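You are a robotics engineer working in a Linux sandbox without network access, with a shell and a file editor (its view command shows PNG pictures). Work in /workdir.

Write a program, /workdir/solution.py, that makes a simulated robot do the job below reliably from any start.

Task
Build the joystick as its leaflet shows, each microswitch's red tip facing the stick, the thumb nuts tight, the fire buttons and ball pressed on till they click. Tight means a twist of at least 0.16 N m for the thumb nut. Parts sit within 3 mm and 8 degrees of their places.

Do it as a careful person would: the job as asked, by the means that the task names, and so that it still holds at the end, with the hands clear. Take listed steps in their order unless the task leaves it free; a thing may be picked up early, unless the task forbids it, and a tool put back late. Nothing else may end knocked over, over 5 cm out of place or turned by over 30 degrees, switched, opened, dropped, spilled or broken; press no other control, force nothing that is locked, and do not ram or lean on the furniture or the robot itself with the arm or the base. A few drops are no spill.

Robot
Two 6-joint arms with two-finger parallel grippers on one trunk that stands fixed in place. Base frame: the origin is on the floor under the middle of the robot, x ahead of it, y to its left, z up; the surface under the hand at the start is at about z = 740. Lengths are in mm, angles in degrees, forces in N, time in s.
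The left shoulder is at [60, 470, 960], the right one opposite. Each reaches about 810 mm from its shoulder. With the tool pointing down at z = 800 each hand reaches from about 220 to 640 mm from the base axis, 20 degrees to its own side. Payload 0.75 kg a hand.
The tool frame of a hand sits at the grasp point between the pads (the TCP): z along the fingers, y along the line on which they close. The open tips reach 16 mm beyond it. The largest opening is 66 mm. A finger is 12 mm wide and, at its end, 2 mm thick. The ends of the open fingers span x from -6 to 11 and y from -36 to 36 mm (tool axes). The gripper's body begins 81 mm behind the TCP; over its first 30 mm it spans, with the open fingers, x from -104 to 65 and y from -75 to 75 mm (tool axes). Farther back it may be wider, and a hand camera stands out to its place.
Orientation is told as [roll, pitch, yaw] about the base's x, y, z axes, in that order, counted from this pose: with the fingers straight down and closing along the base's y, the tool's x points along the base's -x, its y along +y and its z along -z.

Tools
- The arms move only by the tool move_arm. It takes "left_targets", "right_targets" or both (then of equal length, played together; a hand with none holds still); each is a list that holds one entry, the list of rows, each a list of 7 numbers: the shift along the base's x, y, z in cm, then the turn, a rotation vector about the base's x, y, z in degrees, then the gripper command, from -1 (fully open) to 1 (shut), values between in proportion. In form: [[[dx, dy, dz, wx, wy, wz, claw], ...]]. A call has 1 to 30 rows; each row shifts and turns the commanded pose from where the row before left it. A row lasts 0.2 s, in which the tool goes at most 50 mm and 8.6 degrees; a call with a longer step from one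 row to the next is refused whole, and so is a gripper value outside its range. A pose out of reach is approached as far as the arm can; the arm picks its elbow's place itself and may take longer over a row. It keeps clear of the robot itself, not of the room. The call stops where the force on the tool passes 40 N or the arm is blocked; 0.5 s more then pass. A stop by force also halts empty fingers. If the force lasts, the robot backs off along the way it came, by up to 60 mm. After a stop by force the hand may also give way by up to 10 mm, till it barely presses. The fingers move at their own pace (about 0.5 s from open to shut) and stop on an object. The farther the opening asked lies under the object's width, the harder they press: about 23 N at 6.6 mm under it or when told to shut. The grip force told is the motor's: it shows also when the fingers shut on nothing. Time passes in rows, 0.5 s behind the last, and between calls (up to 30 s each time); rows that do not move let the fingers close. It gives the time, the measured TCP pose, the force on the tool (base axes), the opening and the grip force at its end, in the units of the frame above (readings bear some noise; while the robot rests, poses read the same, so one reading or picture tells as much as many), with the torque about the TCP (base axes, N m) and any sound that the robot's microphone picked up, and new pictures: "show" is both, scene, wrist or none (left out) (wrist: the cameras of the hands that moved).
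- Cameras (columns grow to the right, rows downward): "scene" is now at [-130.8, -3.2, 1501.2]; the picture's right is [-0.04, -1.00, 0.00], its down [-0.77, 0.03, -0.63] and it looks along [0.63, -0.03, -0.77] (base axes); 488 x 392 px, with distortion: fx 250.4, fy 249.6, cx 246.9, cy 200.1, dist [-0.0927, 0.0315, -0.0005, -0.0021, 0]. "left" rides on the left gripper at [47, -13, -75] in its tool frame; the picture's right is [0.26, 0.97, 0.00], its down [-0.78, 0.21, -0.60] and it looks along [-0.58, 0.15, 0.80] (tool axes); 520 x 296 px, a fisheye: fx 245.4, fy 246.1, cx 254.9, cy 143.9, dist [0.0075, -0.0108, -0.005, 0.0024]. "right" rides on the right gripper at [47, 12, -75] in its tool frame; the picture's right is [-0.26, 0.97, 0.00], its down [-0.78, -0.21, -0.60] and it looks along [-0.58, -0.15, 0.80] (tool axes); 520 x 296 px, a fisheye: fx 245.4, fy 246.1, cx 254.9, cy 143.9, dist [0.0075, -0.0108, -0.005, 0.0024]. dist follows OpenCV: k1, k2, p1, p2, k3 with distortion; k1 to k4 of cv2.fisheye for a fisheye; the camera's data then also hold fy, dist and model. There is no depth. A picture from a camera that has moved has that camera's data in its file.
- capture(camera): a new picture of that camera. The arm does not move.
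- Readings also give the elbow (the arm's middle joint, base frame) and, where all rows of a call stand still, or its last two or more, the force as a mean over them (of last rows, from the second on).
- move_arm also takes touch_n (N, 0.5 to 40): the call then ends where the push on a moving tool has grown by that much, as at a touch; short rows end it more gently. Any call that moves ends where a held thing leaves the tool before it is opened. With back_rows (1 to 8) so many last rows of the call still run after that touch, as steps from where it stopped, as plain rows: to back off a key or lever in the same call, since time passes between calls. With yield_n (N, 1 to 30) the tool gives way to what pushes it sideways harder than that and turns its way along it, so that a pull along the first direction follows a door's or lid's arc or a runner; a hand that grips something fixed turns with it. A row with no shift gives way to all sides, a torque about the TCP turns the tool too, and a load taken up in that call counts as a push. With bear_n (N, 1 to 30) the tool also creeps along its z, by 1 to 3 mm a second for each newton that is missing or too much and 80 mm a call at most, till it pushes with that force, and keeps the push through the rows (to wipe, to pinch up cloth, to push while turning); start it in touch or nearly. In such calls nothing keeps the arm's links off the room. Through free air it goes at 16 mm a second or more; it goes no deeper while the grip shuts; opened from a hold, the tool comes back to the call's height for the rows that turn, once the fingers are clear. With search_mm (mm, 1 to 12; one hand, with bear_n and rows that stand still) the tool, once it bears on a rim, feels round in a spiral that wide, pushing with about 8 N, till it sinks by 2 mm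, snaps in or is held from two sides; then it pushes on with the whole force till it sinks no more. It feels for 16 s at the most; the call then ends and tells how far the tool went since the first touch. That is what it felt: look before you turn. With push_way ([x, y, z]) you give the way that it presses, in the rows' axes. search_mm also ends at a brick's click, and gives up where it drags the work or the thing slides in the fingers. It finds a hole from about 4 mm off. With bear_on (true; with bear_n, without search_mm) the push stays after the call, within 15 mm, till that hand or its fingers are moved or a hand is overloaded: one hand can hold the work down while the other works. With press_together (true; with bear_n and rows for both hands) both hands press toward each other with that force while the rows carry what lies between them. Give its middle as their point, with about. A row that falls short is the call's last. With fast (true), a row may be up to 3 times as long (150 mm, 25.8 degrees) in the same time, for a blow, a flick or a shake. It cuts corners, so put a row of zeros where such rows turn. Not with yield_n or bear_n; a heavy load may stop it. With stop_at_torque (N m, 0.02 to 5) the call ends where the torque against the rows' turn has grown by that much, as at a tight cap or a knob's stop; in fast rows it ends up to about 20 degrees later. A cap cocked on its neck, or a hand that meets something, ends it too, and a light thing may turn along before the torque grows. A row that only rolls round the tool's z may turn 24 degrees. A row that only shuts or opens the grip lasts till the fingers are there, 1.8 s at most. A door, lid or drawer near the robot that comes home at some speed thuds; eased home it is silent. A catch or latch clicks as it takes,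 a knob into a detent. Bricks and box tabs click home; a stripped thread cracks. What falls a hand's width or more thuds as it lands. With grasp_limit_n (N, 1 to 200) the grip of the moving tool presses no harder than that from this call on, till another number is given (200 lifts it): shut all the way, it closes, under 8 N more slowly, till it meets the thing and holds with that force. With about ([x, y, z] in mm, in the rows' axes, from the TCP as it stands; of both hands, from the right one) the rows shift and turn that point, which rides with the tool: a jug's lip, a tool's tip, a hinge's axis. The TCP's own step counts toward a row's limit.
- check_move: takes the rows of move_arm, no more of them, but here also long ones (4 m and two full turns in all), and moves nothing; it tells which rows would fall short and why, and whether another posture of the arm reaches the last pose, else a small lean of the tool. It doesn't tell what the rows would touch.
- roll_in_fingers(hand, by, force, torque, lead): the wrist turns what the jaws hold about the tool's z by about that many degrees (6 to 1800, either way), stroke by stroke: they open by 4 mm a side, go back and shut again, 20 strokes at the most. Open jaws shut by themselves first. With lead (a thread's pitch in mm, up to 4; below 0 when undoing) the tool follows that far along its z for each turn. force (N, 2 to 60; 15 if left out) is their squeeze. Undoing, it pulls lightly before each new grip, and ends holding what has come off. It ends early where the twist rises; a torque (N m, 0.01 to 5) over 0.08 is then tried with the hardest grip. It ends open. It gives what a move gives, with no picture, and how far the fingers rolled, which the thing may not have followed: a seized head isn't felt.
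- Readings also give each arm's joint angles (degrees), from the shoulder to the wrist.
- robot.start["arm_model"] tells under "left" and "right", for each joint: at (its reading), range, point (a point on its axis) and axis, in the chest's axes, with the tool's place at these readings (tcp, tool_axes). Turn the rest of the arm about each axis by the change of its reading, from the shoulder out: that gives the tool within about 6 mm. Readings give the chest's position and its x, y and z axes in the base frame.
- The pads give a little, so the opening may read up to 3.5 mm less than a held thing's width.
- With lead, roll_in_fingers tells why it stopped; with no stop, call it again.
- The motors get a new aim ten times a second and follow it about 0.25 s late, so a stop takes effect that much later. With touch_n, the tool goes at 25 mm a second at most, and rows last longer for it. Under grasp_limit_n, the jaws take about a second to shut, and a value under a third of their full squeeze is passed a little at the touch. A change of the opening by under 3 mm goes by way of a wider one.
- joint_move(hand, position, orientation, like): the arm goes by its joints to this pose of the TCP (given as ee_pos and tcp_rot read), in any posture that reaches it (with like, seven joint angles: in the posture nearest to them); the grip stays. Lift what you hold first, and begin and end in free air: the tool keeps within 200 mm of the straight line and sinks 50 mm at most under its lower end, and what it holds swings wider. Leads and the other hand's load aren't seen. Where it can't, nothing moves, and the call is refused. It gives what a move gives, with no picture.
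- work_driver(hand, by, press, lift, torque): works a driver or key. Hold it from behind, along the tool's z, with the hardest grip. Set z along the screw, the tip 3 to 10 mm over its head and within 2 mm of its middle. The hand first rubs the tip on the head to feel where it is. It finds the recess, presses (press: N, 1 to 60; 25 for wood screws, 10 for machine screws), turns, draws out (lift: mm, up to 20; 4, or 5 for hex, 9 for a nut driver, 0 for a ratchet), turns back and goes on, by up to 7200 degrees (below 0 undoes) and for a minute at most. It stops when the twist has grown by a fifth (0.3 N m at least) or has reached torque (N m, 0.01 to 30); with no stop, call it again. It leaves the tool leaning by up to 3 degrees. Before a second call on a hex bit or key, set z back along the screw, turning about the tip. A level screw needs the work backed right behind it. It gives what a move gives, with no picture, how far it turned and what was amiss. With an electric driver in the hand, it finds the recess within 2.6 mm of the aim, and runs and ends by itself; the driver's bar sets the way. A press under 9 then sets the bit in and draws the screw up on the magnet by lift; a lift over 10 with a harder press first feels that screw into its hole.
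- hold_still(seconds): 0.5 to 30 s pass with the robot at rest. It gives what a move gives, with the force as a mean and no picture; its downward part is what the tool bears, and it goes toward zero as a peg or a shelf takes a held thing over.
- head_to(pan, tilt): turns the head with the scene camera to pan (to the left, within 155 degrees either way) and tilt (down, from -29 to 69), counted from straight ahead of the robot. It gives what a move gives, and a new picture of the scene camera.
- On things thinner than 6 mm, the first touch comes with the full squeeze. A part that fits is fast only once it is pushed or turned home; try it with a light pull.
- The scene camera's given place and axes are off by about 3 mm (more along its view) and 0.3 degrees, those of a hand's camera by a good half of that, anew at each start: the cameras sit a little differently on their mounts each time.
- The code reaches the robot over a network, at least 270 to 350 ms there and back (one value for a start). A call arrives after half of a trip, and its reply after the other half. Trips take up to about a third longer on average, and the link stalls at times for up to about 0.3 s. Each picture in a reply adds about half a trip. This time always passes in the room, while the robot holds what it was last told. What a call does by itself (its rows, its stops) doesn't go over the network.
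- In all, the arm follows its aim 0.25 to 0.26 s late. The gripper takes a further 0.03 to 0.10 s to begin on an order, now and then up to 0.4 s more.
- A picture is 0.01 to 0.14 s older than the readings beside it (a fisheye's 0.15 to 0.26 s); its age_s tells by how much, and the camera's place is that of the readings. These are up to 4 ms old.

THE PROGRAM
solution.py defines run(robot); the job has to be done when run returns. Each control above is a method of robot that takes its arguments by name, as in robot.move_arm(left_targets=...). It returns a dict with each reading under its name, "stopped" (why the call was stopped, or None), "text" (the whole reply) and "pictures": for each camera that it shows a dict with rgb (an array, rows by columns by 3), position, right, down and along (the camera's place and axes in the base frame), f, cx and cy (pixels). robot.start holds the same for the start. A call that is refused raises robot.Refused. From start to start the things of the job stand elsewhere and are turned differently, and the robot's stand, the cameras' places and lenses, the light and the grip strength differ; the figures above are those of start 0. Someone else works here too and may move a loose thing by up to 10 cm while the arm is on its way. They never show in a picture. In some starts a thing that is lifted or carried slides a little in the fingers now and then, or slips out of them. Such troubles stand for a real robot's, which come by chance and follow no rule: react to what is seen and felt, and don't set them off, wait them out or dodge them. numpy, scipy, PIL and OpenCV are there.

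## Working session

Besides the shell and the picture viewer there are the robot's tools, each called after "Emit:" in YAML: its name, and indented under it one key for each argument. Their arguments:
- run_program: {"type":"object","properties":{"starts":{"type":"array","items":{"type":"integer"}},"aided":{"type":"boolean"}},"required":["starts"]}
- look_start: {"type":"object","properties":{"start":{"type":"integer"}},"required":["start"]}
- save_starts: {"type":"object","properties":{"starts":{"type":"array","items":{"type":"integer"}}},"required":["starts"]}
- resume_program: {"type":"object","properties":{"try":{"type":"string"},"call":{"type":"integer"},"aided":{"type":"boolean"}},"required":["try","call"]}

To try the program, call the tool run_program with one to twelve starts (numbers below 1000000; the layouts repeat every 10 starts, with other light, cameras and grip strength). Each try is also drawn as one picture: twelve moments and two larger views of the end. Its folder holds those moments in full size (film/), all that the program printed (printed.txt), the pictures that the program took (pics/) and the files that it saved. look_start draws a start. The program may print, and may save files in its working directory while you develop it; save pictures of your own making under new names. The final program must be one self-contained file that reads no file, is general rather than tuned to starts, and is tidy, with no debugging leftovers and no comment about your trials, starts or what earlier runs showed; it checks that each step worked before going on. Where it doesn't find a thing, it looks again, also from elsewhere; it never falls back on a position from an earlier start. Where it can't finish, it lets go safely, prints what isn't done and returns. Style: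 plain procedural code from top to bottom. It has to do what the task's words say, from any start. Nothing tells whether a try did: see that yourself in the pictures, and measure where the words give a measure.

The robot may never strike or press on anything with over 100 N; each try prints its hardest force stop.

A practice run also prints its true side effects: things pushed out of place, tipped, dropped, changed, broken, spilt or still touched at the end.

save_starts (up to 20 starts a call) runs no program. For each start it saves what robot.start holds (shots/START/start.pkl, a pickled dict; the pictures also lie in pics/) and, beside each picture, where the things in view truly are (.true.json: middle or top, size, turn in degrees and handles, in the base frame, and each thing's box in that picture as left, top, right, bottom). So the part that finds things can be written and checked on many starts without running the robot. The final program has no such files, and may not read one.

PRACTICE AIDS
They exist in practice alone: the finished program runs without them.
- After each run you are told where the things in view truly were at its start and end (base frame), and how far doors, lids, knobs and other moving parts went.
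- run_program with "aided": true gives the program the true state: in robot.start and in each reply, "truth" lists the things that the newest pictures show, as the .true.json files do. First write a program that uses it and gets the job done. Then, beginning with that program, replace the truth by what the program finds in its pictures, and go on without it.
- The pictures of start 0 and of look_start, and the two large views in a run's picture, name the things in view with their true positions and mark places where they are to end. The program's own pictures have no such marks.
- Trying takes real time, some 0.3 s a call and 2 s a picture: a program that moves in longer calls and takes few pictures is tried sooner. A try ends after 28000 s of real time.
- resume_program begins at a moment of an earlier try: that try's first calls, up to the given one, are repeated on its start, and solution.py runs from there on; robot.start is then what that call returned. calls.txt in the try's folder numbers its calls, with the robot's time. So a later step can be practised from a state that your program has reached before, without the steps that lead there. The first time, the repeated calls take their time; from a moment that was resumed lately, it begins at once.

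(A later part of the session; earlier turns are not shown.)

```bash
cd /workdir && ls && wc -l src/*.py dev/*.py
```

```text
__pycache__
build.sh
dev
pics
runs
shots
solution.py
src
start0
tmp
    74 src/a_pose.py
   214 src/b_arm.py
   199 src/c_edge.py
   100 src/d_things.py
   141 src/e_sight.py
   195 src/f_room.py
   105 src/g_plan.py
   134 src/h_take.py
    68 src/i_setup.py
   104 src/j_fit.py
    94 src/k_finish.py
    45 dev/arm0.py
    28 dev/base.py
     8 dev/c1.py
    11 dev/c2.py
    12 dev/c3.py
    46 dev/calib.py
    59 dev/dbg.py
    32 dev/e1.py
    41 dev/e2.py
    15 dev/e3.py
    10 dev/errs.py
    22 dev/f1.py
     7 dev/f2.py
    53 dev/f3.py
    16 dev/fake.py
    24 dev/k1.py
    22 dev/k2.py
    12 dev/k3.py
    18 dev/lay.py
    20 dev/lib.py
    35 dev/m1.py
    24 dev/m2.py
    46 dev/m3.py
     7 dev/m4.py
    18 dev/mont.py
    13 dev/mv.py
    13 dev/mv2.py
    28 dev/mv3.py
     6 dev/mv4.py
     9 dev/o1.py
    10 dev/o2.py
    31 dev/r1.py
    13 dev/r2.py
    40 dev/r3.py
    24 dev/r4.py
     7 dev/r5.py
    17 dev/r6.py
    18 dev/r7.py
     9 dev/refit.py
    61 dev/shape.py
    26 dev/show.py
     4 dev/sub.py
    33 dev/t1.py
    22 dev/t2.py
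     8 dev/top.py
   209 dev/track.py
    14 dev/u1.py
     6 dev/u2.py
    16 dev/v1.py
    11 dev/v2.py
    37 dev/v3.py
    12 dev/v4.py
    19 dev/vis0.py
    40 dev/x1.py
  2815 total
```

```bash
cd /workdir && cat src/a_pose.py src/b_arm.py
```

```text
"""Builds the joystick of the leaflet. Lengths are in mm, angles in degrees, poses 4 x 4 in the base frame."""
import itertools

import cv2
import numpy as np
from scipy.optimize import least_squares
from scipy.spatial.transform import Rotation

TABLE = 740.0
HANDS = ("left", "right")
UP = np.array([0.0, 0.0, 1.0])


class Trouble(Exception):
    """A step did not work."""


# ------------------------------------------------------------------------------------------ poses

def frame(shift=(0, 0, 0), turn=(0, 0, 0)):
    """The pose of a shift and a rotation vector."""
    T = np.eye(4)
    T[:3, :3] = cv2.Rodrigues(np.radians(np.array(turn, float)))[0]
    T[:3, 3] = shift
    return T


def flat(x, y, z=0.0, yaw=0.0):
    return frame((x, y, z), (0, 0, yaw))


def inv(T):
    out = np.eye(4)
    out[:3, :3] = T[:3, :3].T
    out[:3, 3] = -T[:3, :3].T @ T[:3, 3]
    return out


def apply(T, points):
    return np.asarray(points, float) @ T[:3, :3].T + T[:3, 3]


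def turn_of(T):
    return Rotation.from_matrix(T[:3, :3]).as_rotvec(degrees=True)


def six(T):
    return np.r_[T[:3, 3], turn_of(T)]


def yaw_of(T):
    return np.degrees(np.arctan2(T[1, 0], T[0, 0]))


def tilt_of(T):
    return np.degrees(np.arccos(np.clip(T[2, 2], -1, 1)))


def raised(T, height):
    return flat(0, 0, height) @ T


def wrap(angle):
    return (angle + 180) % 360 - 180


def norm(v):
    return float(np.linalg.norm(v))


def unit(v):
    return v / (np.linalg.norm(v, axis=-1, keepdims=True) + 1e-12)


# ------------------------------------------------------------------------------------------- arms
# An arm's six angles: heading, pitch of the upper arm, elbow bend, forearm roll, wrist bend, tool roll.

FRICTION = np.array([0.15, 1.3, 0.45, 0.14, 0.24, 0.19])   # how far a joint trails its command
SOFTNESS = np.array([0.3, 0.3, 0.15, 0.55, 0.55, 0.55])    # how far it gives way, degrees per N m
FINGERS_DOWN = np.diag([-1.0, 1.0, -1.0, 1.0])
TIP = (4.2, 0.0, 16.5)   # the middle between the fingertips, in the tool frame
arms = {}
now = {}


def spin(axis, angle):
    """Rotation matrices about one of the axes, for an array of angles."""
    c, s = np.cos(np.radians(angle)), np.sin(np.radians(angle))
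    i, j = (axis + 1) % 3, (axis + 2) % 3
    R = np.zeros(np.shape(angle) + (3, 3))
    R[..., axis, axis], R[..., i, i], R[..., j, j], R[..., i, j], R[..., j, i] = 1, c, c, -s, s
    return R


def links(hand, q):
    """Elbow, wrist and tool pose at joint angles q (one set or many)."""
    arm, q = arms[hand], np.asarray(q, float)
    upper = spin(2, q[..., 0]) @ spin(1, q[..., 1])
    fore = upper @ spin(1, q[..., 2])
    R = fore @ spin(0, q[..., 3]) @ spin(1, q[..., 4]) @ spin(0, q[..., 5]) @ spin(1, 90.0)
    elbow = arm["shoulder"] + arm["lengths"][0] * upper[..., 0]
    wrist = elbow + arm["lengths"][1] * fore[..., 0]
    T = np.zeros(q.shape[:-1] + (4, 4))
    T[..., :3, :3], T[..., :3, 3], T[..., 3, 3] = R, wrist + arm["lengths"][2] * R[..., 2], 1
    return elbow, wrist, T


def forward(hand, q):
    return links(hand, q)[2]


def solve(hand, T):
    """Joint angles for tool poses; the elbow's bend is negative where the arm is too short."""
    a, b, c = arms[hand]["lengths"]
    v = T[..., :3, 3] - c * T[..., :3, 2] - arms[hand]["shoulder"]
    span = np.linalg.norm(v, axis=-1)
    bend = np.arccos(np.clip((span**2 - a * a - b * b) / (2 * a * b), -1, 1))
    heading = np.degrees(np.arctan2(v[..., 1], v[..., 0]))
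    pitch = np.degrees(-np.arcsin(v[..., 2] / span) - np.arctan2(b * np.sin(bend), a + b * np.cos(bend)))
    bend = np.degrees(bend)
    M = np.swapaxes(spin(2, heading) @ spin(1, pitch + bend), -1, -2) @ T[..., :3, :3] @ spin(1, -90.0)
    wrist = np.degrees([np.arctan2(M[..., 1, 0], -M[..., 2, 0]), np.arccos(np.clip(M[..., 0, 0], -1, 1)),
                        np.arctan2(M[..., 0, 1], M[..., 0, 2])])
    return np.stack([heading, pitch, bend - np.maximum(span - a - b, 0), *wrist], -1)


def jacobian(hand, q, point=(0, 0, 0)):
    """Shift of a point that rides with the tool, and turn of the tool, per degree of each joint."""
    T = forward(hand, q + np.vstack([np.zeros(6), 0.01 * np.eye(6)]))
    return np.array([np.r_[apply(M, point) - apply(T[0], point), turn_of(M @ inv(T[0]))] for M in T[1:]]).T / 0.01


def read_pose(hand):
    T = frame(now["reply"][hand + "_ee_pos"])
    T[:3, :3] = Rotation.from_euler("xyz", now["reply"][hand + "_tcp_rot"], degrees=True).as_matrix()
    return T @ FINGERS_DOWN


def read_joints(hand):
    return solve(hand, read_pose(hand))


def joints(hand):
    """The true joint angles: the motors' readings plus their calibrated offsets."""
    return read_joints(hand) + arms[hand]["offset"]


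def tool(hand):
    return forward(hand, joints(hand))


def opening(hand):
    return now["reply"][hand + "_gripper_width"]


def set_up_arm(hand):
    start = now["robot"].start
    model = start["arm_model"][hand]
    point = np.array(model["point"] + [model["tcp"]])[[1, 3, 5, 7]]
    arms[hand] = arm = dict(shoulder=point[0] + np.round(start["chest position"], -1), side=np.sign(point[0, 1]),
                            lengths=np.linalg.norm(np.diff(point, axis=0), axis=1), offset=np.zeros(6), claw=-1.0, held=None)
    arm["causes"] = np.r_[5, 5, 0, 0, 2, FRICTION, np.zeros(6)]
    arm["doubt"] = np.diag(np.r_[np.zeros(6), 25, 25, 1, 1, 4, np.square(0.3 * FRICTION), np.full(6, 0.04)])
    lose_command(hand)
    limits = np.delete(np.array(model["range"]), 2, 0)
    zero = (arm["command"] - np.delete(model["at"], 2)) * [0, 1, 1, 0, 1, 0]
    arm["low"], arm["high"] = limits[:, 0] + zero, limits[:, 1] + zero
    arm["low"][2], arm["low"][4] = 12, 8


def slack(hand, q):
    """How many degrees true joint angles keep from the nearest limit."""
    arm = arms[hand]
    reading = q - arm["offset"]
    return np.minimum(reading - arm["low"], arm["high"] - reading).min(-1)


def call(name, **arguments):
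    now["reply"] = {**now["reply"], **getattr(now["robot"], name)(**arguments)}
    now["clicks"] += "click" in now["reply"]["text"]
    return now["reply"]


def drive(hand, commands, pace=1.0, **options):
    """Play commanded joint angles, in rows short enough for the arm. Tells whether they all ran."""
    arm = arms[hand]
    rows = []
    for q in np.clip(commands, arm["low"] - 3, arm["high"] - 0.2):
        longest = [12, 12, np.clip((min(q[2], arm["command"][2]) - 25) / 4, 1.5, 12), 12, 12, 12]
        for count in range(1 + int(np.abs((q - arm["command"]) / longest).max()), 400):
            T = forward(hand, np.linspace(arm["command"], q, count + 1))
            shift = np.diff(T[:, :3, 3], axis=0)
            turn = Rotation.from_matrix(T[1:, :3, :3] @ np.swapaxes(T[:-1, :3, :3], 1, 2)).as_rotvec(degrees=True)
            if np.linalg.norm(shift, axis=1).max() < 40 * pace and np.linalg.norm(turn, axis=1).max() < 8.4:
                break
        rows += np.c_[shift / 10, turn, np.full(count, arm["claw"])].tolist()
        arm["command"] = q
    for first in range(0, len(rows), 30):
        reply = call("move_arm", **{hand + "_targets": [rows[first:first + 30]]}, **options)
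        if reply["stopped"] or "out of reach" in reply["text"]:
            lose_command(hand)
            return False
    return True


def lag_terms(hand, q, way):
    """How far each joint trails its command per unit of each cause: weights on the links, friction, drift."""
    here, there = (np.c_[elbow[:, 2], wrist[:, 2], 100 * T[:, 2, :3]] for elbow, wrist, T in (links(hand, [q]), links(hand, q + np.eye(6))))
    return np.c_[0.057 * SOFTNESS[:, None] * (there - here), np.diag(way), np.eye(6)]


def learn_lag(hand, way, travelled):
    """After a move through free air, refine the causes of lag and the commanded pose, as a Kalman filter does."""
    arm, q = arms[hand], read_joints(hand)
    per_offset = np.linalg.inv(jacobian(hand, q))
    per_offset[:, 3:] = per_offset[:, 3:] @ read_pose(hand)[:3, :3]
    H = np.c_[-per_offset, lag_terms(hand, q, way)]
    P = arm["doubt"] + np.diag(np.r_[np.zeros(17), 0.002 + 0.01 * np.minimum(travelled, 3)])
    gain = P @ H.T @ np.linalg.inv(H @ P @ H.T + np.diag(np.where(way, 0.1, 3 * FRICTION) ** 2))
    change = gain @ (arm["command"] - q - H[:, 6:] @ arm["causes"])
    arm["command"] = arm["command"] + per_offset @ change[:6]
    arm["causes"], arm["doubt"] = arm["causes"] + change[6:], P - gain @ H @ P


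def lose_command(hand):
    """The robot has set its commanded pose anew, to about where the tool is."""
    arms[hand]["command"] = read_joints(hand)
    arms[hand]["doubt"] += np.diag(np.r_[[64] * 3, [1] * 3, np.zeros(17)])


def step_to(hand, path, free=True, **options):
    """Go through true joint angles, each joint led by its lag."""
    arm = arms[hand]
    path = np.vstack([read_joints(hand), np.atleast_2d(path) - arm["offset"]])
    way, commands = np.zeros(6), []
    for before, q in zip(path, path[1:]):
        turns = np.where(np.abs(q - before) > 0.02, np.sign(q - before), way)
        led = [before] * bool(turns[1] != way[1] and np.abs(q - before).max() > 0.6)
        led += list(np.linspace(before, q, 2 + int(abs(q[2] - before[2]) / 15))[1:])
        commands += [angles + lag_terms(hand, angles, turns) @ arm["causes"] for angles in led]
        way = turns
    if not drive(hand, commands + commands[-1:], **options):
        return False
    if free:
        learn_lag(hand, way, np.ptp(path, axis=0))
    return True


def glide(hand, goal, **options):
    """Go to a tool pose along a straight line."""
    start = tool(hand)
    change = six(inv(start) @ goal)
    count = 1 + int(norm(change[:3]) / 15)
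    path = solve(hand, np.array([start @ frame(*np.split(change * k / count, 2)) for k in range(1, count + 1)]))
    path[:, 2] = np.maximum(path[:, 2], 8)
    return step_to(hand, path, **options)


def settle(hand, goal, within=0.6, point=TIP, tries=4):
    """Bring a point that rides with the tool to its place in the goal pose; the wrist makes the small amends."""
    for _ in range(tries):
        q = joints(hand)
        T = forward(hand, q)
        error = np.r_[apply(goal, point) - apply(T, point), turn_of(goal @ inv(T))]
        if norm(error[:2]) < within and abs(error[2]) < 0.4 + within and norm(error[3:]) < 0.6 + within:
            return True
        wanted = solve(hand, goal) - q
        free = np.abs(wanted) > [0.3, 0, 0.4, 0, 0, 0]
        free[1] = free[2] or abs(error[2]) > 0.7
        weight = np.array([1, 1, 1, 0.2, 0.2, 1])
        change = np.zeros(6)
        change[free] = np.linalg.lstsq(jacobian(hand, q, point)[:, free] * weight[:, None], error * weight, rcond=None)[0]
        step_to(hand, q + (wanted if np.abs(wanted).max() > 2 else change))
    return False


def claw_for(width):
    return float(np.clip(1 - width / 33, -1, 1))


def set_fingers(hand, width):
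    """Open or shut the fingers, with the arm at ease."""
    if arms[hand]["held"]:
        step_to(hand, joints(hand), free=False)
    arms[hand]["claw"] = claw_for(width)
    drive(hand, [arms[hand]["command"]])
```

```bash
cd /workdir && cat src/c_edge.py src/d_things.py
```

```text
# ------------------------------------------------------------------------- cameras and edge fitting

TABLE_COLOUR = (135, 155, 168)
BLACK, DARK, GREY, CREAM = (52, 50, 52), (15, 15, 15), (85, 82, 83), (205, 195, 175)
STEEL, SHINY, PLATE, BRASS = (170, 170, 170), (141, 140, 139), (125, 122, 128), (150, 140, 90)
RED, ORANGE, YELLOW, WOOD, BLUE = (200, 50, 45), (225, 110, 45), (220, 180, 35), (175, 135, 80), (50, 90, 160)


def project(pic, points):
    """Pixels of points in the base frame."""
    x, y, z = np.moveaxis(apply(inv(pic["pose"]), points), -1, 0)
    k = pic["dist"]
    if pic["model"] == "fisheye":
        r = np.hypot(x, y) + 1e-9
        t = np.minimum(np.arctan2(r, z), 1.5)
        s = t * (1 + k[0] * t**2 + k[1] * t**4 + k[2] * t**6 + k[3] * t**8) / r
        u, v = s * x, s * y
    else:
        x, y = x / np.maximum(z, 1), y / np.maximum(z, 1)
        r2 = x * x + y * y
        s = 1 + k[0] * r2 + k[1] * r2**2 + k[4] * r2**3
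        u = s * x + 2 * k[2] * x * y + k[3] * (r2 + 2 * x * x)
        v = s * y + k[2] * (r2 + 2 * y * y) + 2 * k[3] * x * y
    return np.stack([pic["f"] * u + pic["cx"], pic["fy"] * v + pic["cy"]], -1)


def rays(pic, pixels):
    """Directions, in the base frame, of the rays through pixels."""
    K = np.array([[pic["f"], 0, pic["cx"]], [0, pic["fy"], pic["cy"]], [0, 0, 1]])
    undistort = cv2.fisheye.undistortPoints if pic["model"] == "fisheye" else cv2.undistortPoints
    plane = undistort(np.array(pixels, float).reshape(-1, 1, 2), K, np.array(pic["dist"], float)).reshape(-1, 2)
    return unit(np.c_[plane, np.ones(len(plane))]) @ pic["pose"][:3, :3].T


def sample(image, pixels):
    pixels = pixels.astype(np.float32)
    return cv2.remap(image, pixels[..., 0], pixels[..., 1], cv2.INTER_LINEAR)


def block(x, y, half_x, half_y, z0, z1, colour, hole=None, corner=0.5, weight=1.0):
    return dict(form="block", at=np.array([x, y]), half=np.array([half_x, half_y]), z=(z0, z1),
                colour=colour, hole=hole, corner=corner, weight=weight)


def rod(x, y, radius, z0, z1, colour, hole=None, weight=1.0):
    return dict(form="rod", at=np.array([x, y]), half=radius, z=(z0, z1), colour=colour, hole=hole, weight=weight)


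def globe(radius, top, colour):
    return dict(rod(0, 0, radius, 0, top, colour), form="globe", middle=np.array([0, 0, top - radius]))


def crossing(offset, way, radius):
    """Where rays enter and leave a circle or a sphere about the origin."""
    a, b = (way * way).sum(1) + 1e-12, way @ offset
    disc = b * b - a * (offset @ offset - radius * radius)
    root = np.sqrt(np.maximum(disc, 0))
    return np.where(disc > 0, (-b - root) / a, np.inf), np.where(disc > 0, (-b + root) / a, -np.inf)


def side_span(solid, half, eye, way):
    """Where rays enter and leave a solid, its top and bottom left aside."""
    if solid["form"] == "globe":
        return crossing(eye - solid["middle"], way, half)
    offset = eye[:2] - solid["at"]
    if solid["form"] == "rod":
        return crossing(offset, way[:, :2], half)
    t0, t1 = (-np.array(half) - offset) / way[:, :2], (np.array(half) - offset) / way[:, :2]
    return np.minimum(t0, t1).max(1), np.maximum(t0, t1).min(1)


def cast(pic, bodies, pixels):
    """Range and rough colour that a list of (solids, pose) would show at pixels."""
    ways = rays(pic, pixels)
    depth, colour = np.full(len(ways), np.inf), np.tile(np.array(TABLE_COLOUR, float), (len(ways), 1))
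    for solids, T in bodies:
        eye, way = apply(inv(T), pic["pose"][:3, 3]), ways @ T[:3, :3] + 1e-12
        for s in solids:
            za, zb = (s["z"][0] - eye[2]) / way[:, 2], (s["z"][1] - eye[2]) / way[:, 2]
            face = np.minimum(za, zb)
            t0, t1 = side_span(s, s["half"], eye, way)
            t0, t1 = np.maximum(t0, face), np.minimum(t1, np.maximum(za, zb))
            if s["hole"] is not None:
                h0, h1 = side_span(s, s["hole"], eye, way)
                t0 = np.where((h0 < t0) & (t0 < h1), h1, t0)
            hit = (t0 < t1) & (t0 > 0) & (t0 < depth)
            depth[hit] = t0[hit]
            colour[hit] = np.where(t0[hit] == face[hit], 1.0, 0.8 if s["form"] == "globe" else 0.5)[:, None] * s["colour"]
    return depth, colour


def segment(a, b, step):
    a, b = np.array(a, float), np.array(b, float)
    count = max(1, int(norm(b - a) / step))
    return a + (b - a) * ((np.arange(count) + 0.5) / count)[:, None], np.tile(unit(b - a), (count, 1))


def circle(middle, radius, step, u=(1, 0, 0), v=(0, 1, 0)):
    a = np.linspace(0, 2 * np.pi, max(8, int(6.3 * radius / step)), endpoint=False)[:, None]
    return middle + radius * (np.cos(a) * u + np.sin(a) * v), np.cos(a) * v - np.sin(a) * u


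def edges_of(solid, eye, step):
    """Runs of points and directions along the edges of a solid, as seen from eye."""
    (x, y), (z0, z1), size = solid["at"], solid["z"], solid["half"]
    if solid["form"] == "globe":
        to_eye = eye - solid["middle"]
        part, u = (size / norm(to_eye)) ** 2, unit(np.cross(to_eye, (1, 0.3, 0)))
        return [circle(solid["middle"] + part * to_eye, size * np.sqrt(1 - part), step, u, unit(np.cross(to_eye, u)))]
    runs = []
    for half in [size] if solid["hole"] is None else [size, solid["hole"]]:
        for z in (z1, z0) if z1 - z0 > 1.5 else (z1,):
            if solid["form"] == "rod":
                runs.append(circle((x, y, z), half, step))
                continue
            (hx, hy), c = half, solid["corner"]
            for k in (-1, 1):
                runs.append(segment((x - hx + c, y + k * hy, z), (x + hx - c, y + k * hy, z), step))
                runs.append(segment((x + k * hx, y - hy + c, z), (x + k * hx, y + hy - c, z), step))
    if solid["form"] == "rod":
        dx, dy = eye[:2] - (x, y)
        angles = np.arctan2(dy, dx) + np.arccos(min(1.0, size / (np.hypot(dx, dy) + 1e-9))) * np.array([-1, 1])
        sides = size * np.c_[np.cos(angles), np.sin(angles)]
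    else:
        sides = size * np.array([(1, 1), (1, -1), (-1, 1), (-1, -1)]) if solid["corner"] < 1 else []
    if z1 - z0 >= 3:
        runs += [segment((x + dx, y + dy, z0 + 0.7), (x + dx, y + dy, z1 - 0.7), step) for dx, dy in sides]
    return runs


def normals(pic, points, ways):
    return unit(project(pic, points + 0.1 * ways) - project(pic, points))[:, ::-1] * (1, -1)


def visible_edges(pic, solids, T, others, step):
    """Edge points that a picture should show, with their weight, normal and expected change of colour."""
    eye = pic["pose"][:3, 3]
    runs = [(p, d, np.full(len(p), s["weight"])) for s in solids if s["weight"] for p, d in edges_of(s, apply(inv(T), eye), step)]
    points, ways, weight = (np.concatenate(column) for column in zip(*runs))
    keep = sample(pic["free"], project(pic, apply(T, points))[None])[0] == 255
    if keep.sum() < 8:
        return None
    points, ways, weight, X = points[keep], ways[keep], weight[keep], apply(T, points[keep])
    uv, across = project(pic, X), normals(pic, X, ways @ T[:3, :3].T)
    depth, colour = cast(pic, [(solids, T), *others], np.vstack([uv + k * across for k in (-0.2, 0.2, -1.6, 1.6)]))
    depth, colour = depth.reshape(4, -1), colour.reshape(4, -1, 3)
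    change, away = colour[1] - colour[0], np.linalg.norm(X - eye, axis=1)
    contrast = np.linalg.norm(change, axis=1)
    grazing = (ways[:, 2] != 0) * 3.0
    seen = (np.abs(depth[:2] - away).min(0) < 0.012 * away + grazing) & (contrast > 25)
    crowded = np.linalg.norm(colour[3] - colour[2] - change, axis=1) > 0.35 * contrast
    shiny = (colour[:2] == SHINY).all(2).any(0) & (colour[:2].mean(2).min(0) > 75)
    shiny |= np.isclose(unit(colour[:2]) @ unit(np.array(BRASS)), 1).any(0)
    if seen.sum() < 8:
        return None
    return points[seen], (weight * np.where(crowded, 0.25, 1.0))[seen], across[seen], unit(change[seen]), shiny[seen]


def contrasts(steps, change, shiny):
    """How well steps of colour match the expected change; on shiny metal any step does."""
    return np.where(shiny[:, None], np.linalg.norm(steps, axis=2), np.einsum("nsc,nc->ns", steps, change))


def find_edges(pic, uv, across, change, shiny, reach):
    """How far along its normal each expected edge truly lies (pixels), and how strong it is."""
    s = np.arange(-reach - 1, reach + 1.01, 0.5)
    profile = sample(pic["smooth"], uv[:, None] + across[:, None] * s[None, :, None])
    slope = contrasts(profile[:, 2:] - profile[:, :-2], change, shiny)
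    peak = (slope[:, 1:-1] >= slope[:, :-2]) & (slope[:, 1:-1] >= slope[:, 2:])
    score = peak * np.sqrt(np.maximum(slope[:, 1:-1], 0)) * np.exp(-0.5 * (s[2:-2] / (0.8 * reach)) ** 2)
    i, n = score.argmax(1) + 1, np.arange(len(uv))
    a, b, c = slope[n, i - 1], slope[n, i], slope[n, i + 1]
    return s[i + 1] + 0.25 * np.clip((a - c) / np.minimum(a - 2 * b + c, -1e-6), -1, 1), np.where(score.max(1) > 0, b, 0)


def fit(pic, solids, guess, doubt, reaches=(8, 5, 3, 2, 2), others=(), pivot=(0, 0, 0)):
    """Refine a pose by the edges in a picture. Doubt is how far the guess may be off, in its own axes about the pivot.

    Gives the pose, the share of the expected edges that were found, and the information that they carry."""
    T, hinge = guess, frame(pivot)
    step = max(1.0, max(np.max(s["half"]) for s in solids) / 40)
    for reach in reaches:
        edges = visible_edges(pic, solids, T, others, step)
        if edges is None:
            return guess, 0.0, np.zeros((6, 6))
        points, weight, across, change, shiny = edges
        uv = project(pic, apply(T, points))
        shift, strength = find_edges(pic, uv, across, change, shiny, reach)
        nudged = [apply(T @ hinge @ frame(e[:3], e[3:]), points - pivot) for e in 0.05 * np.eye(6)]
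        J = ((project(pic, np.array(nudged)) - uv) * across).sum(2).T / 0.05
        off, stiff, x = six(inv(guess @ hinge) @ T @ hinge), np.diag(1 / np.square(doubt)), np.zeros(6)
        trust = weight * np.clip((strength - 3) / 12, 0, 1) / max(0.6, 0.2 * reach) ** 2
        for scale in np.geomspace(reach, max(0.6, 0.18 * reach), 6):
            weighted = J.T * trust / (1 + ((shift - J @ x) / scale) ** 2) ** 2
            x = np.linalg.solve(weighted @ J + stiff, weighted @ shift - stiff @ off)
        T = T @ hinge @ frame(x[:3], x[3:]) @ inv(hinge)
    return T, (weight * (strength > 5) * (np.abs(shift - J @ x) < 0.9)).sum() / weight.sum(), weighted @ J


# ---------------------------------------------------------------------------- the joystick's parts

STICK = -18.0   # the stick's place along the case, whose x axis points to the buttons' end
GATE_HEIGHT = 18.0   # the gate plate lies this high on the rest, which is described in the plate's frame
SHAFT_ON_REST = flat(0, 40, -10)


def case_solids():
    solids = [block(0, 0, 92, 55, 3, 40, BLACK, hole=(89.1, 52.1), corner=7), block(0, 0, 87, 50, 7.5, 8.5, SHINY, corner=3),
              block(0, 0, 89.2, 52.2, 4, 5, (26, 25, 26), weight=0), rod(STICK, 0, 13.25, 8.5, 13.2, CREAM, hole=10.6)]
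    for quarter in range(4):
        (x, y, _), *pins = apply(flat(STICK, 0, 0, 90 * quarter), [(21.15, 6, 0), (15.5, -5, 0), (25.5, 17, 0)])
        solids.append(block(x, y, *np.roll((7.25, 14), quarter), 8.5, 20.1, CREAM))
        solids += [rod(x, y, 1.1, 20.1, 25.5, STEEL, weight=0.5) for x, y, _ in pins]
    for end in (-1, 1):
        solids += [rod(STICK + 46 * end, 0, 4.35, 8.5, 31, CREAM), rod(STICK + 46 * end, 0, 2.1, 31, 38.8, STEEL, weight=0.5),
                   rod(79 * end, 0, 5.1, 8.5, 40, BLACK), rod(79 * end, 0, 2.5, 40, 51.2, STEEL, weight=0.5)]
    return solids


SOLIDS = dict(
    case=case_solids(),
    bush=[rod(0, 0, 10, 1, 11.5, BLUE, hole=4.55)],
    switch=[block(0, 0, 8.05, 14.05, 0, 10.05, GREY, corner=1.2), rod(-5, -11, 1.45, 9.1, 10.12, DARK), rod(5, 11, 1.45, 9.1, 10.12, DARK),
            block(-5.2, -6, 1.8, 1.8, 9.1, 10.12, RED), block(-9, -6, 1, 2.2, 3, 7, RED),
            block(-3.5, 18, 0.8, 4, 4.7, 5.3, BRASS, weight=0.3), block(3.5, 18, 0.8, 4, 4.7, 5.3, BRASS, weight=0.3)],
    shaft=[rod(0, 0, 4.1, 0, 11, SHINY, weight=0.3), rod(0, 0, 9, 11, 18, CREAM), rod(0, 0, 4.1, 18, 68, SHINY), rod(0, 0, 3.2, 68, 80, SHINY)],
    gate=[block(0, 0, 54.6, 15.2, 0, 6, YELLOW, hole=(6.6, 6.6), corner=3), rod(-46, 0, 2.75, 5, 6.02, DARK), rod(46, 0, 2.75, 5, 6.02, DARK)],
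    rest=[block(0, 20, 62, 40, -18, -10, WOOD), rod(0, 40, 9, -10, 0.5, WOOD, weight=0),
          block(-35, 0, 4, 17, -10, 0, WOOD, weight=0), block(35, 0, 4, 17, -10, 0, WOOD, weight=0)],
    cover=[block(18, 0, 92.2, 55.1, 0, 4.3, PLATE, corner=7), rod(0, 0, 21.8, 4.3, 14, BLACK, hole=8.85),
           rod(-61, 0, 3.3, 3, 4.32, DARK, weight=0.3), rod(97, 0, 3.3, 3, 4.32, DARK, weight=0.3),
           rod(62, -27, 17, 3, 4.32, BLACK, hole=12.2), rod(62, 27, 17, 3, 4.32, BLACK, hole=12.2)],
    nut=[rod(0, 0, 7, 0, 4.2, BRASS, weight=0), rod(0, 0, 11.7, 4.2, 14.9, BRASS, hole=2.8)],
    button=[rod(0, 0, 11.4, 0, 17.5, ORANGE), rod(0, 0, 14.6, 17.5, 21.7, ORANGE), rod(0, 0, 10.55, 21.7, 28.8, ORANGE)],
    washer=[rod(0, 0, 18, 0, 2.3, CREAM, hole=4.75), rod(0, 0, 8.8, 2.3, 11.3, CREAM, hole=4.75)],
    ball=[globe(16.9, 32, RED)],
)
ROUND = ("bush", "shaft", "nut", "button", "washer", "ball")

# The leaflet's steps. Turns are those that a part may have on its seat. Heights count from the seat: the part comes
# in at clear, meets what guides it at entry, and is let go at release.
ANY_TURN = range(0, 360, 15)
STEPS = dict(
    bush=dict(seats=[flat(STICK, 0, 8.5, 38)], turns=range(0, 360, 90), clear=22, entry=4.7, release=1.5),
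    switch=dict(seats=[flat(STICK, 0, 0, 90 * k) @ flat(20.5, 6, 20.1) for k in range(4)], turns=(0,), clear=20, entry=5.2, release=0),
    shaft=dict(seats=[flat(STICK, 0, 9)], turns=ANY_TURN, clear=30, entry=11.5, release=0),
    gate=dict(seats=[flat(STICK, 0, 31)], turns=(0, 180), clear=66, entry=7.8, release=1.5),
    cover=dict(seats=[flat(STICK, 0, 40)], turns=(0,), clear=57, entry=11.2, release=0),
    nut=dict(seats=[flat(-79, 0, 44), flat(79, 0, 44)], turns=ANY_TURN, clear=22, entry=7.2, release=0),
    button=dict(seats=[flat(44, -27, 26.5), flat(44, 27, 26.5)], turns=ANY_TURN, clear=30, entry=17.5, release=0),
    washer=dict(seats=[flat(STICK, 0, 54)], turns=ANY_TURN, clear=47, entry=35, release=0),
    ball=dict(seats=[flat(STICK, 0, 77)], turns=ANY_TURN, clear=24, entry=12, release=0),
)


def moved(solids, T):
    """Solids as seen from a frame in which they stand at T, a pose turned by quarters."""
    out = [dict(s, at=apply(T, (*s["at"], 0))[:2], z=tuple(np.add(s["z"], T[2, 3]))) for s in solids]
    for s in out:
        if s["form"] == "block" and abs(T[0, 0]) < 0.5:
            s["half"] = s["half"][::-1]
        if s["form"] == "globe":
            s["middle"] = apply(T, s["middle"])
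    return out


def hull_points(solids):
    """Points all over the outside of solids."""
    points = []
    for s in solids:
        for z in np.linspace(*s["z"], 7 if s["form"] == "globe" else 2 + int(np.ptp(s["z"]) / 20)):
            if s["form"] == "block":
                points += [(*(s["at"] + s["half"] * (u, v)), z) for u in np.linspace(-1, 1, 2 + int(s["half"][0] / 8))
                           for v in np.linspace(-1, 1, 2 + int(s["half"][1] / 8))]
            else:
                radius = s["half"] if s["form"] == "rod" else np.sqrt(max(1, s["half"] ** 2 - (z - s["middle"][2]) ** 2))
                points += list(circle((*s["at"], z), radius, 5)[0])
    return np.array(points)


HULL = {kind: hull_points(solids) for kind, solids in SOLIDS.items()}


def distance(solids, points):
    """Roughly how far points lie outside of solids."""
    x, y, z = np.moveaxis(points, -1, 0)
    nearest = np.full(x.shape, np.inf)
    for s in solids:
        dx, dy = np.abs(x - s["at"][0]), np.abs(y - s["at"][1])
        if s["form"] == "block":
            side = np.maximum(dx - s["half"][0], dy - s["half"][1])
            hole = -np.inf if s["hole"] is None else np.minimum(s["hole"][0] - dx, s["hole"][1] - dy)
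        else:
            side = np.hypot(dx, dy) - s["half"]
            hole = -np.inf if s["hole"] is None else s["hole"] - s["half"] - side
        nearest = np.minimum(nearest, np.maximum(np.maximum(side, hole), np.maximum(s["z"][0] - z, z - s["z"][1])))
    return nearest
```

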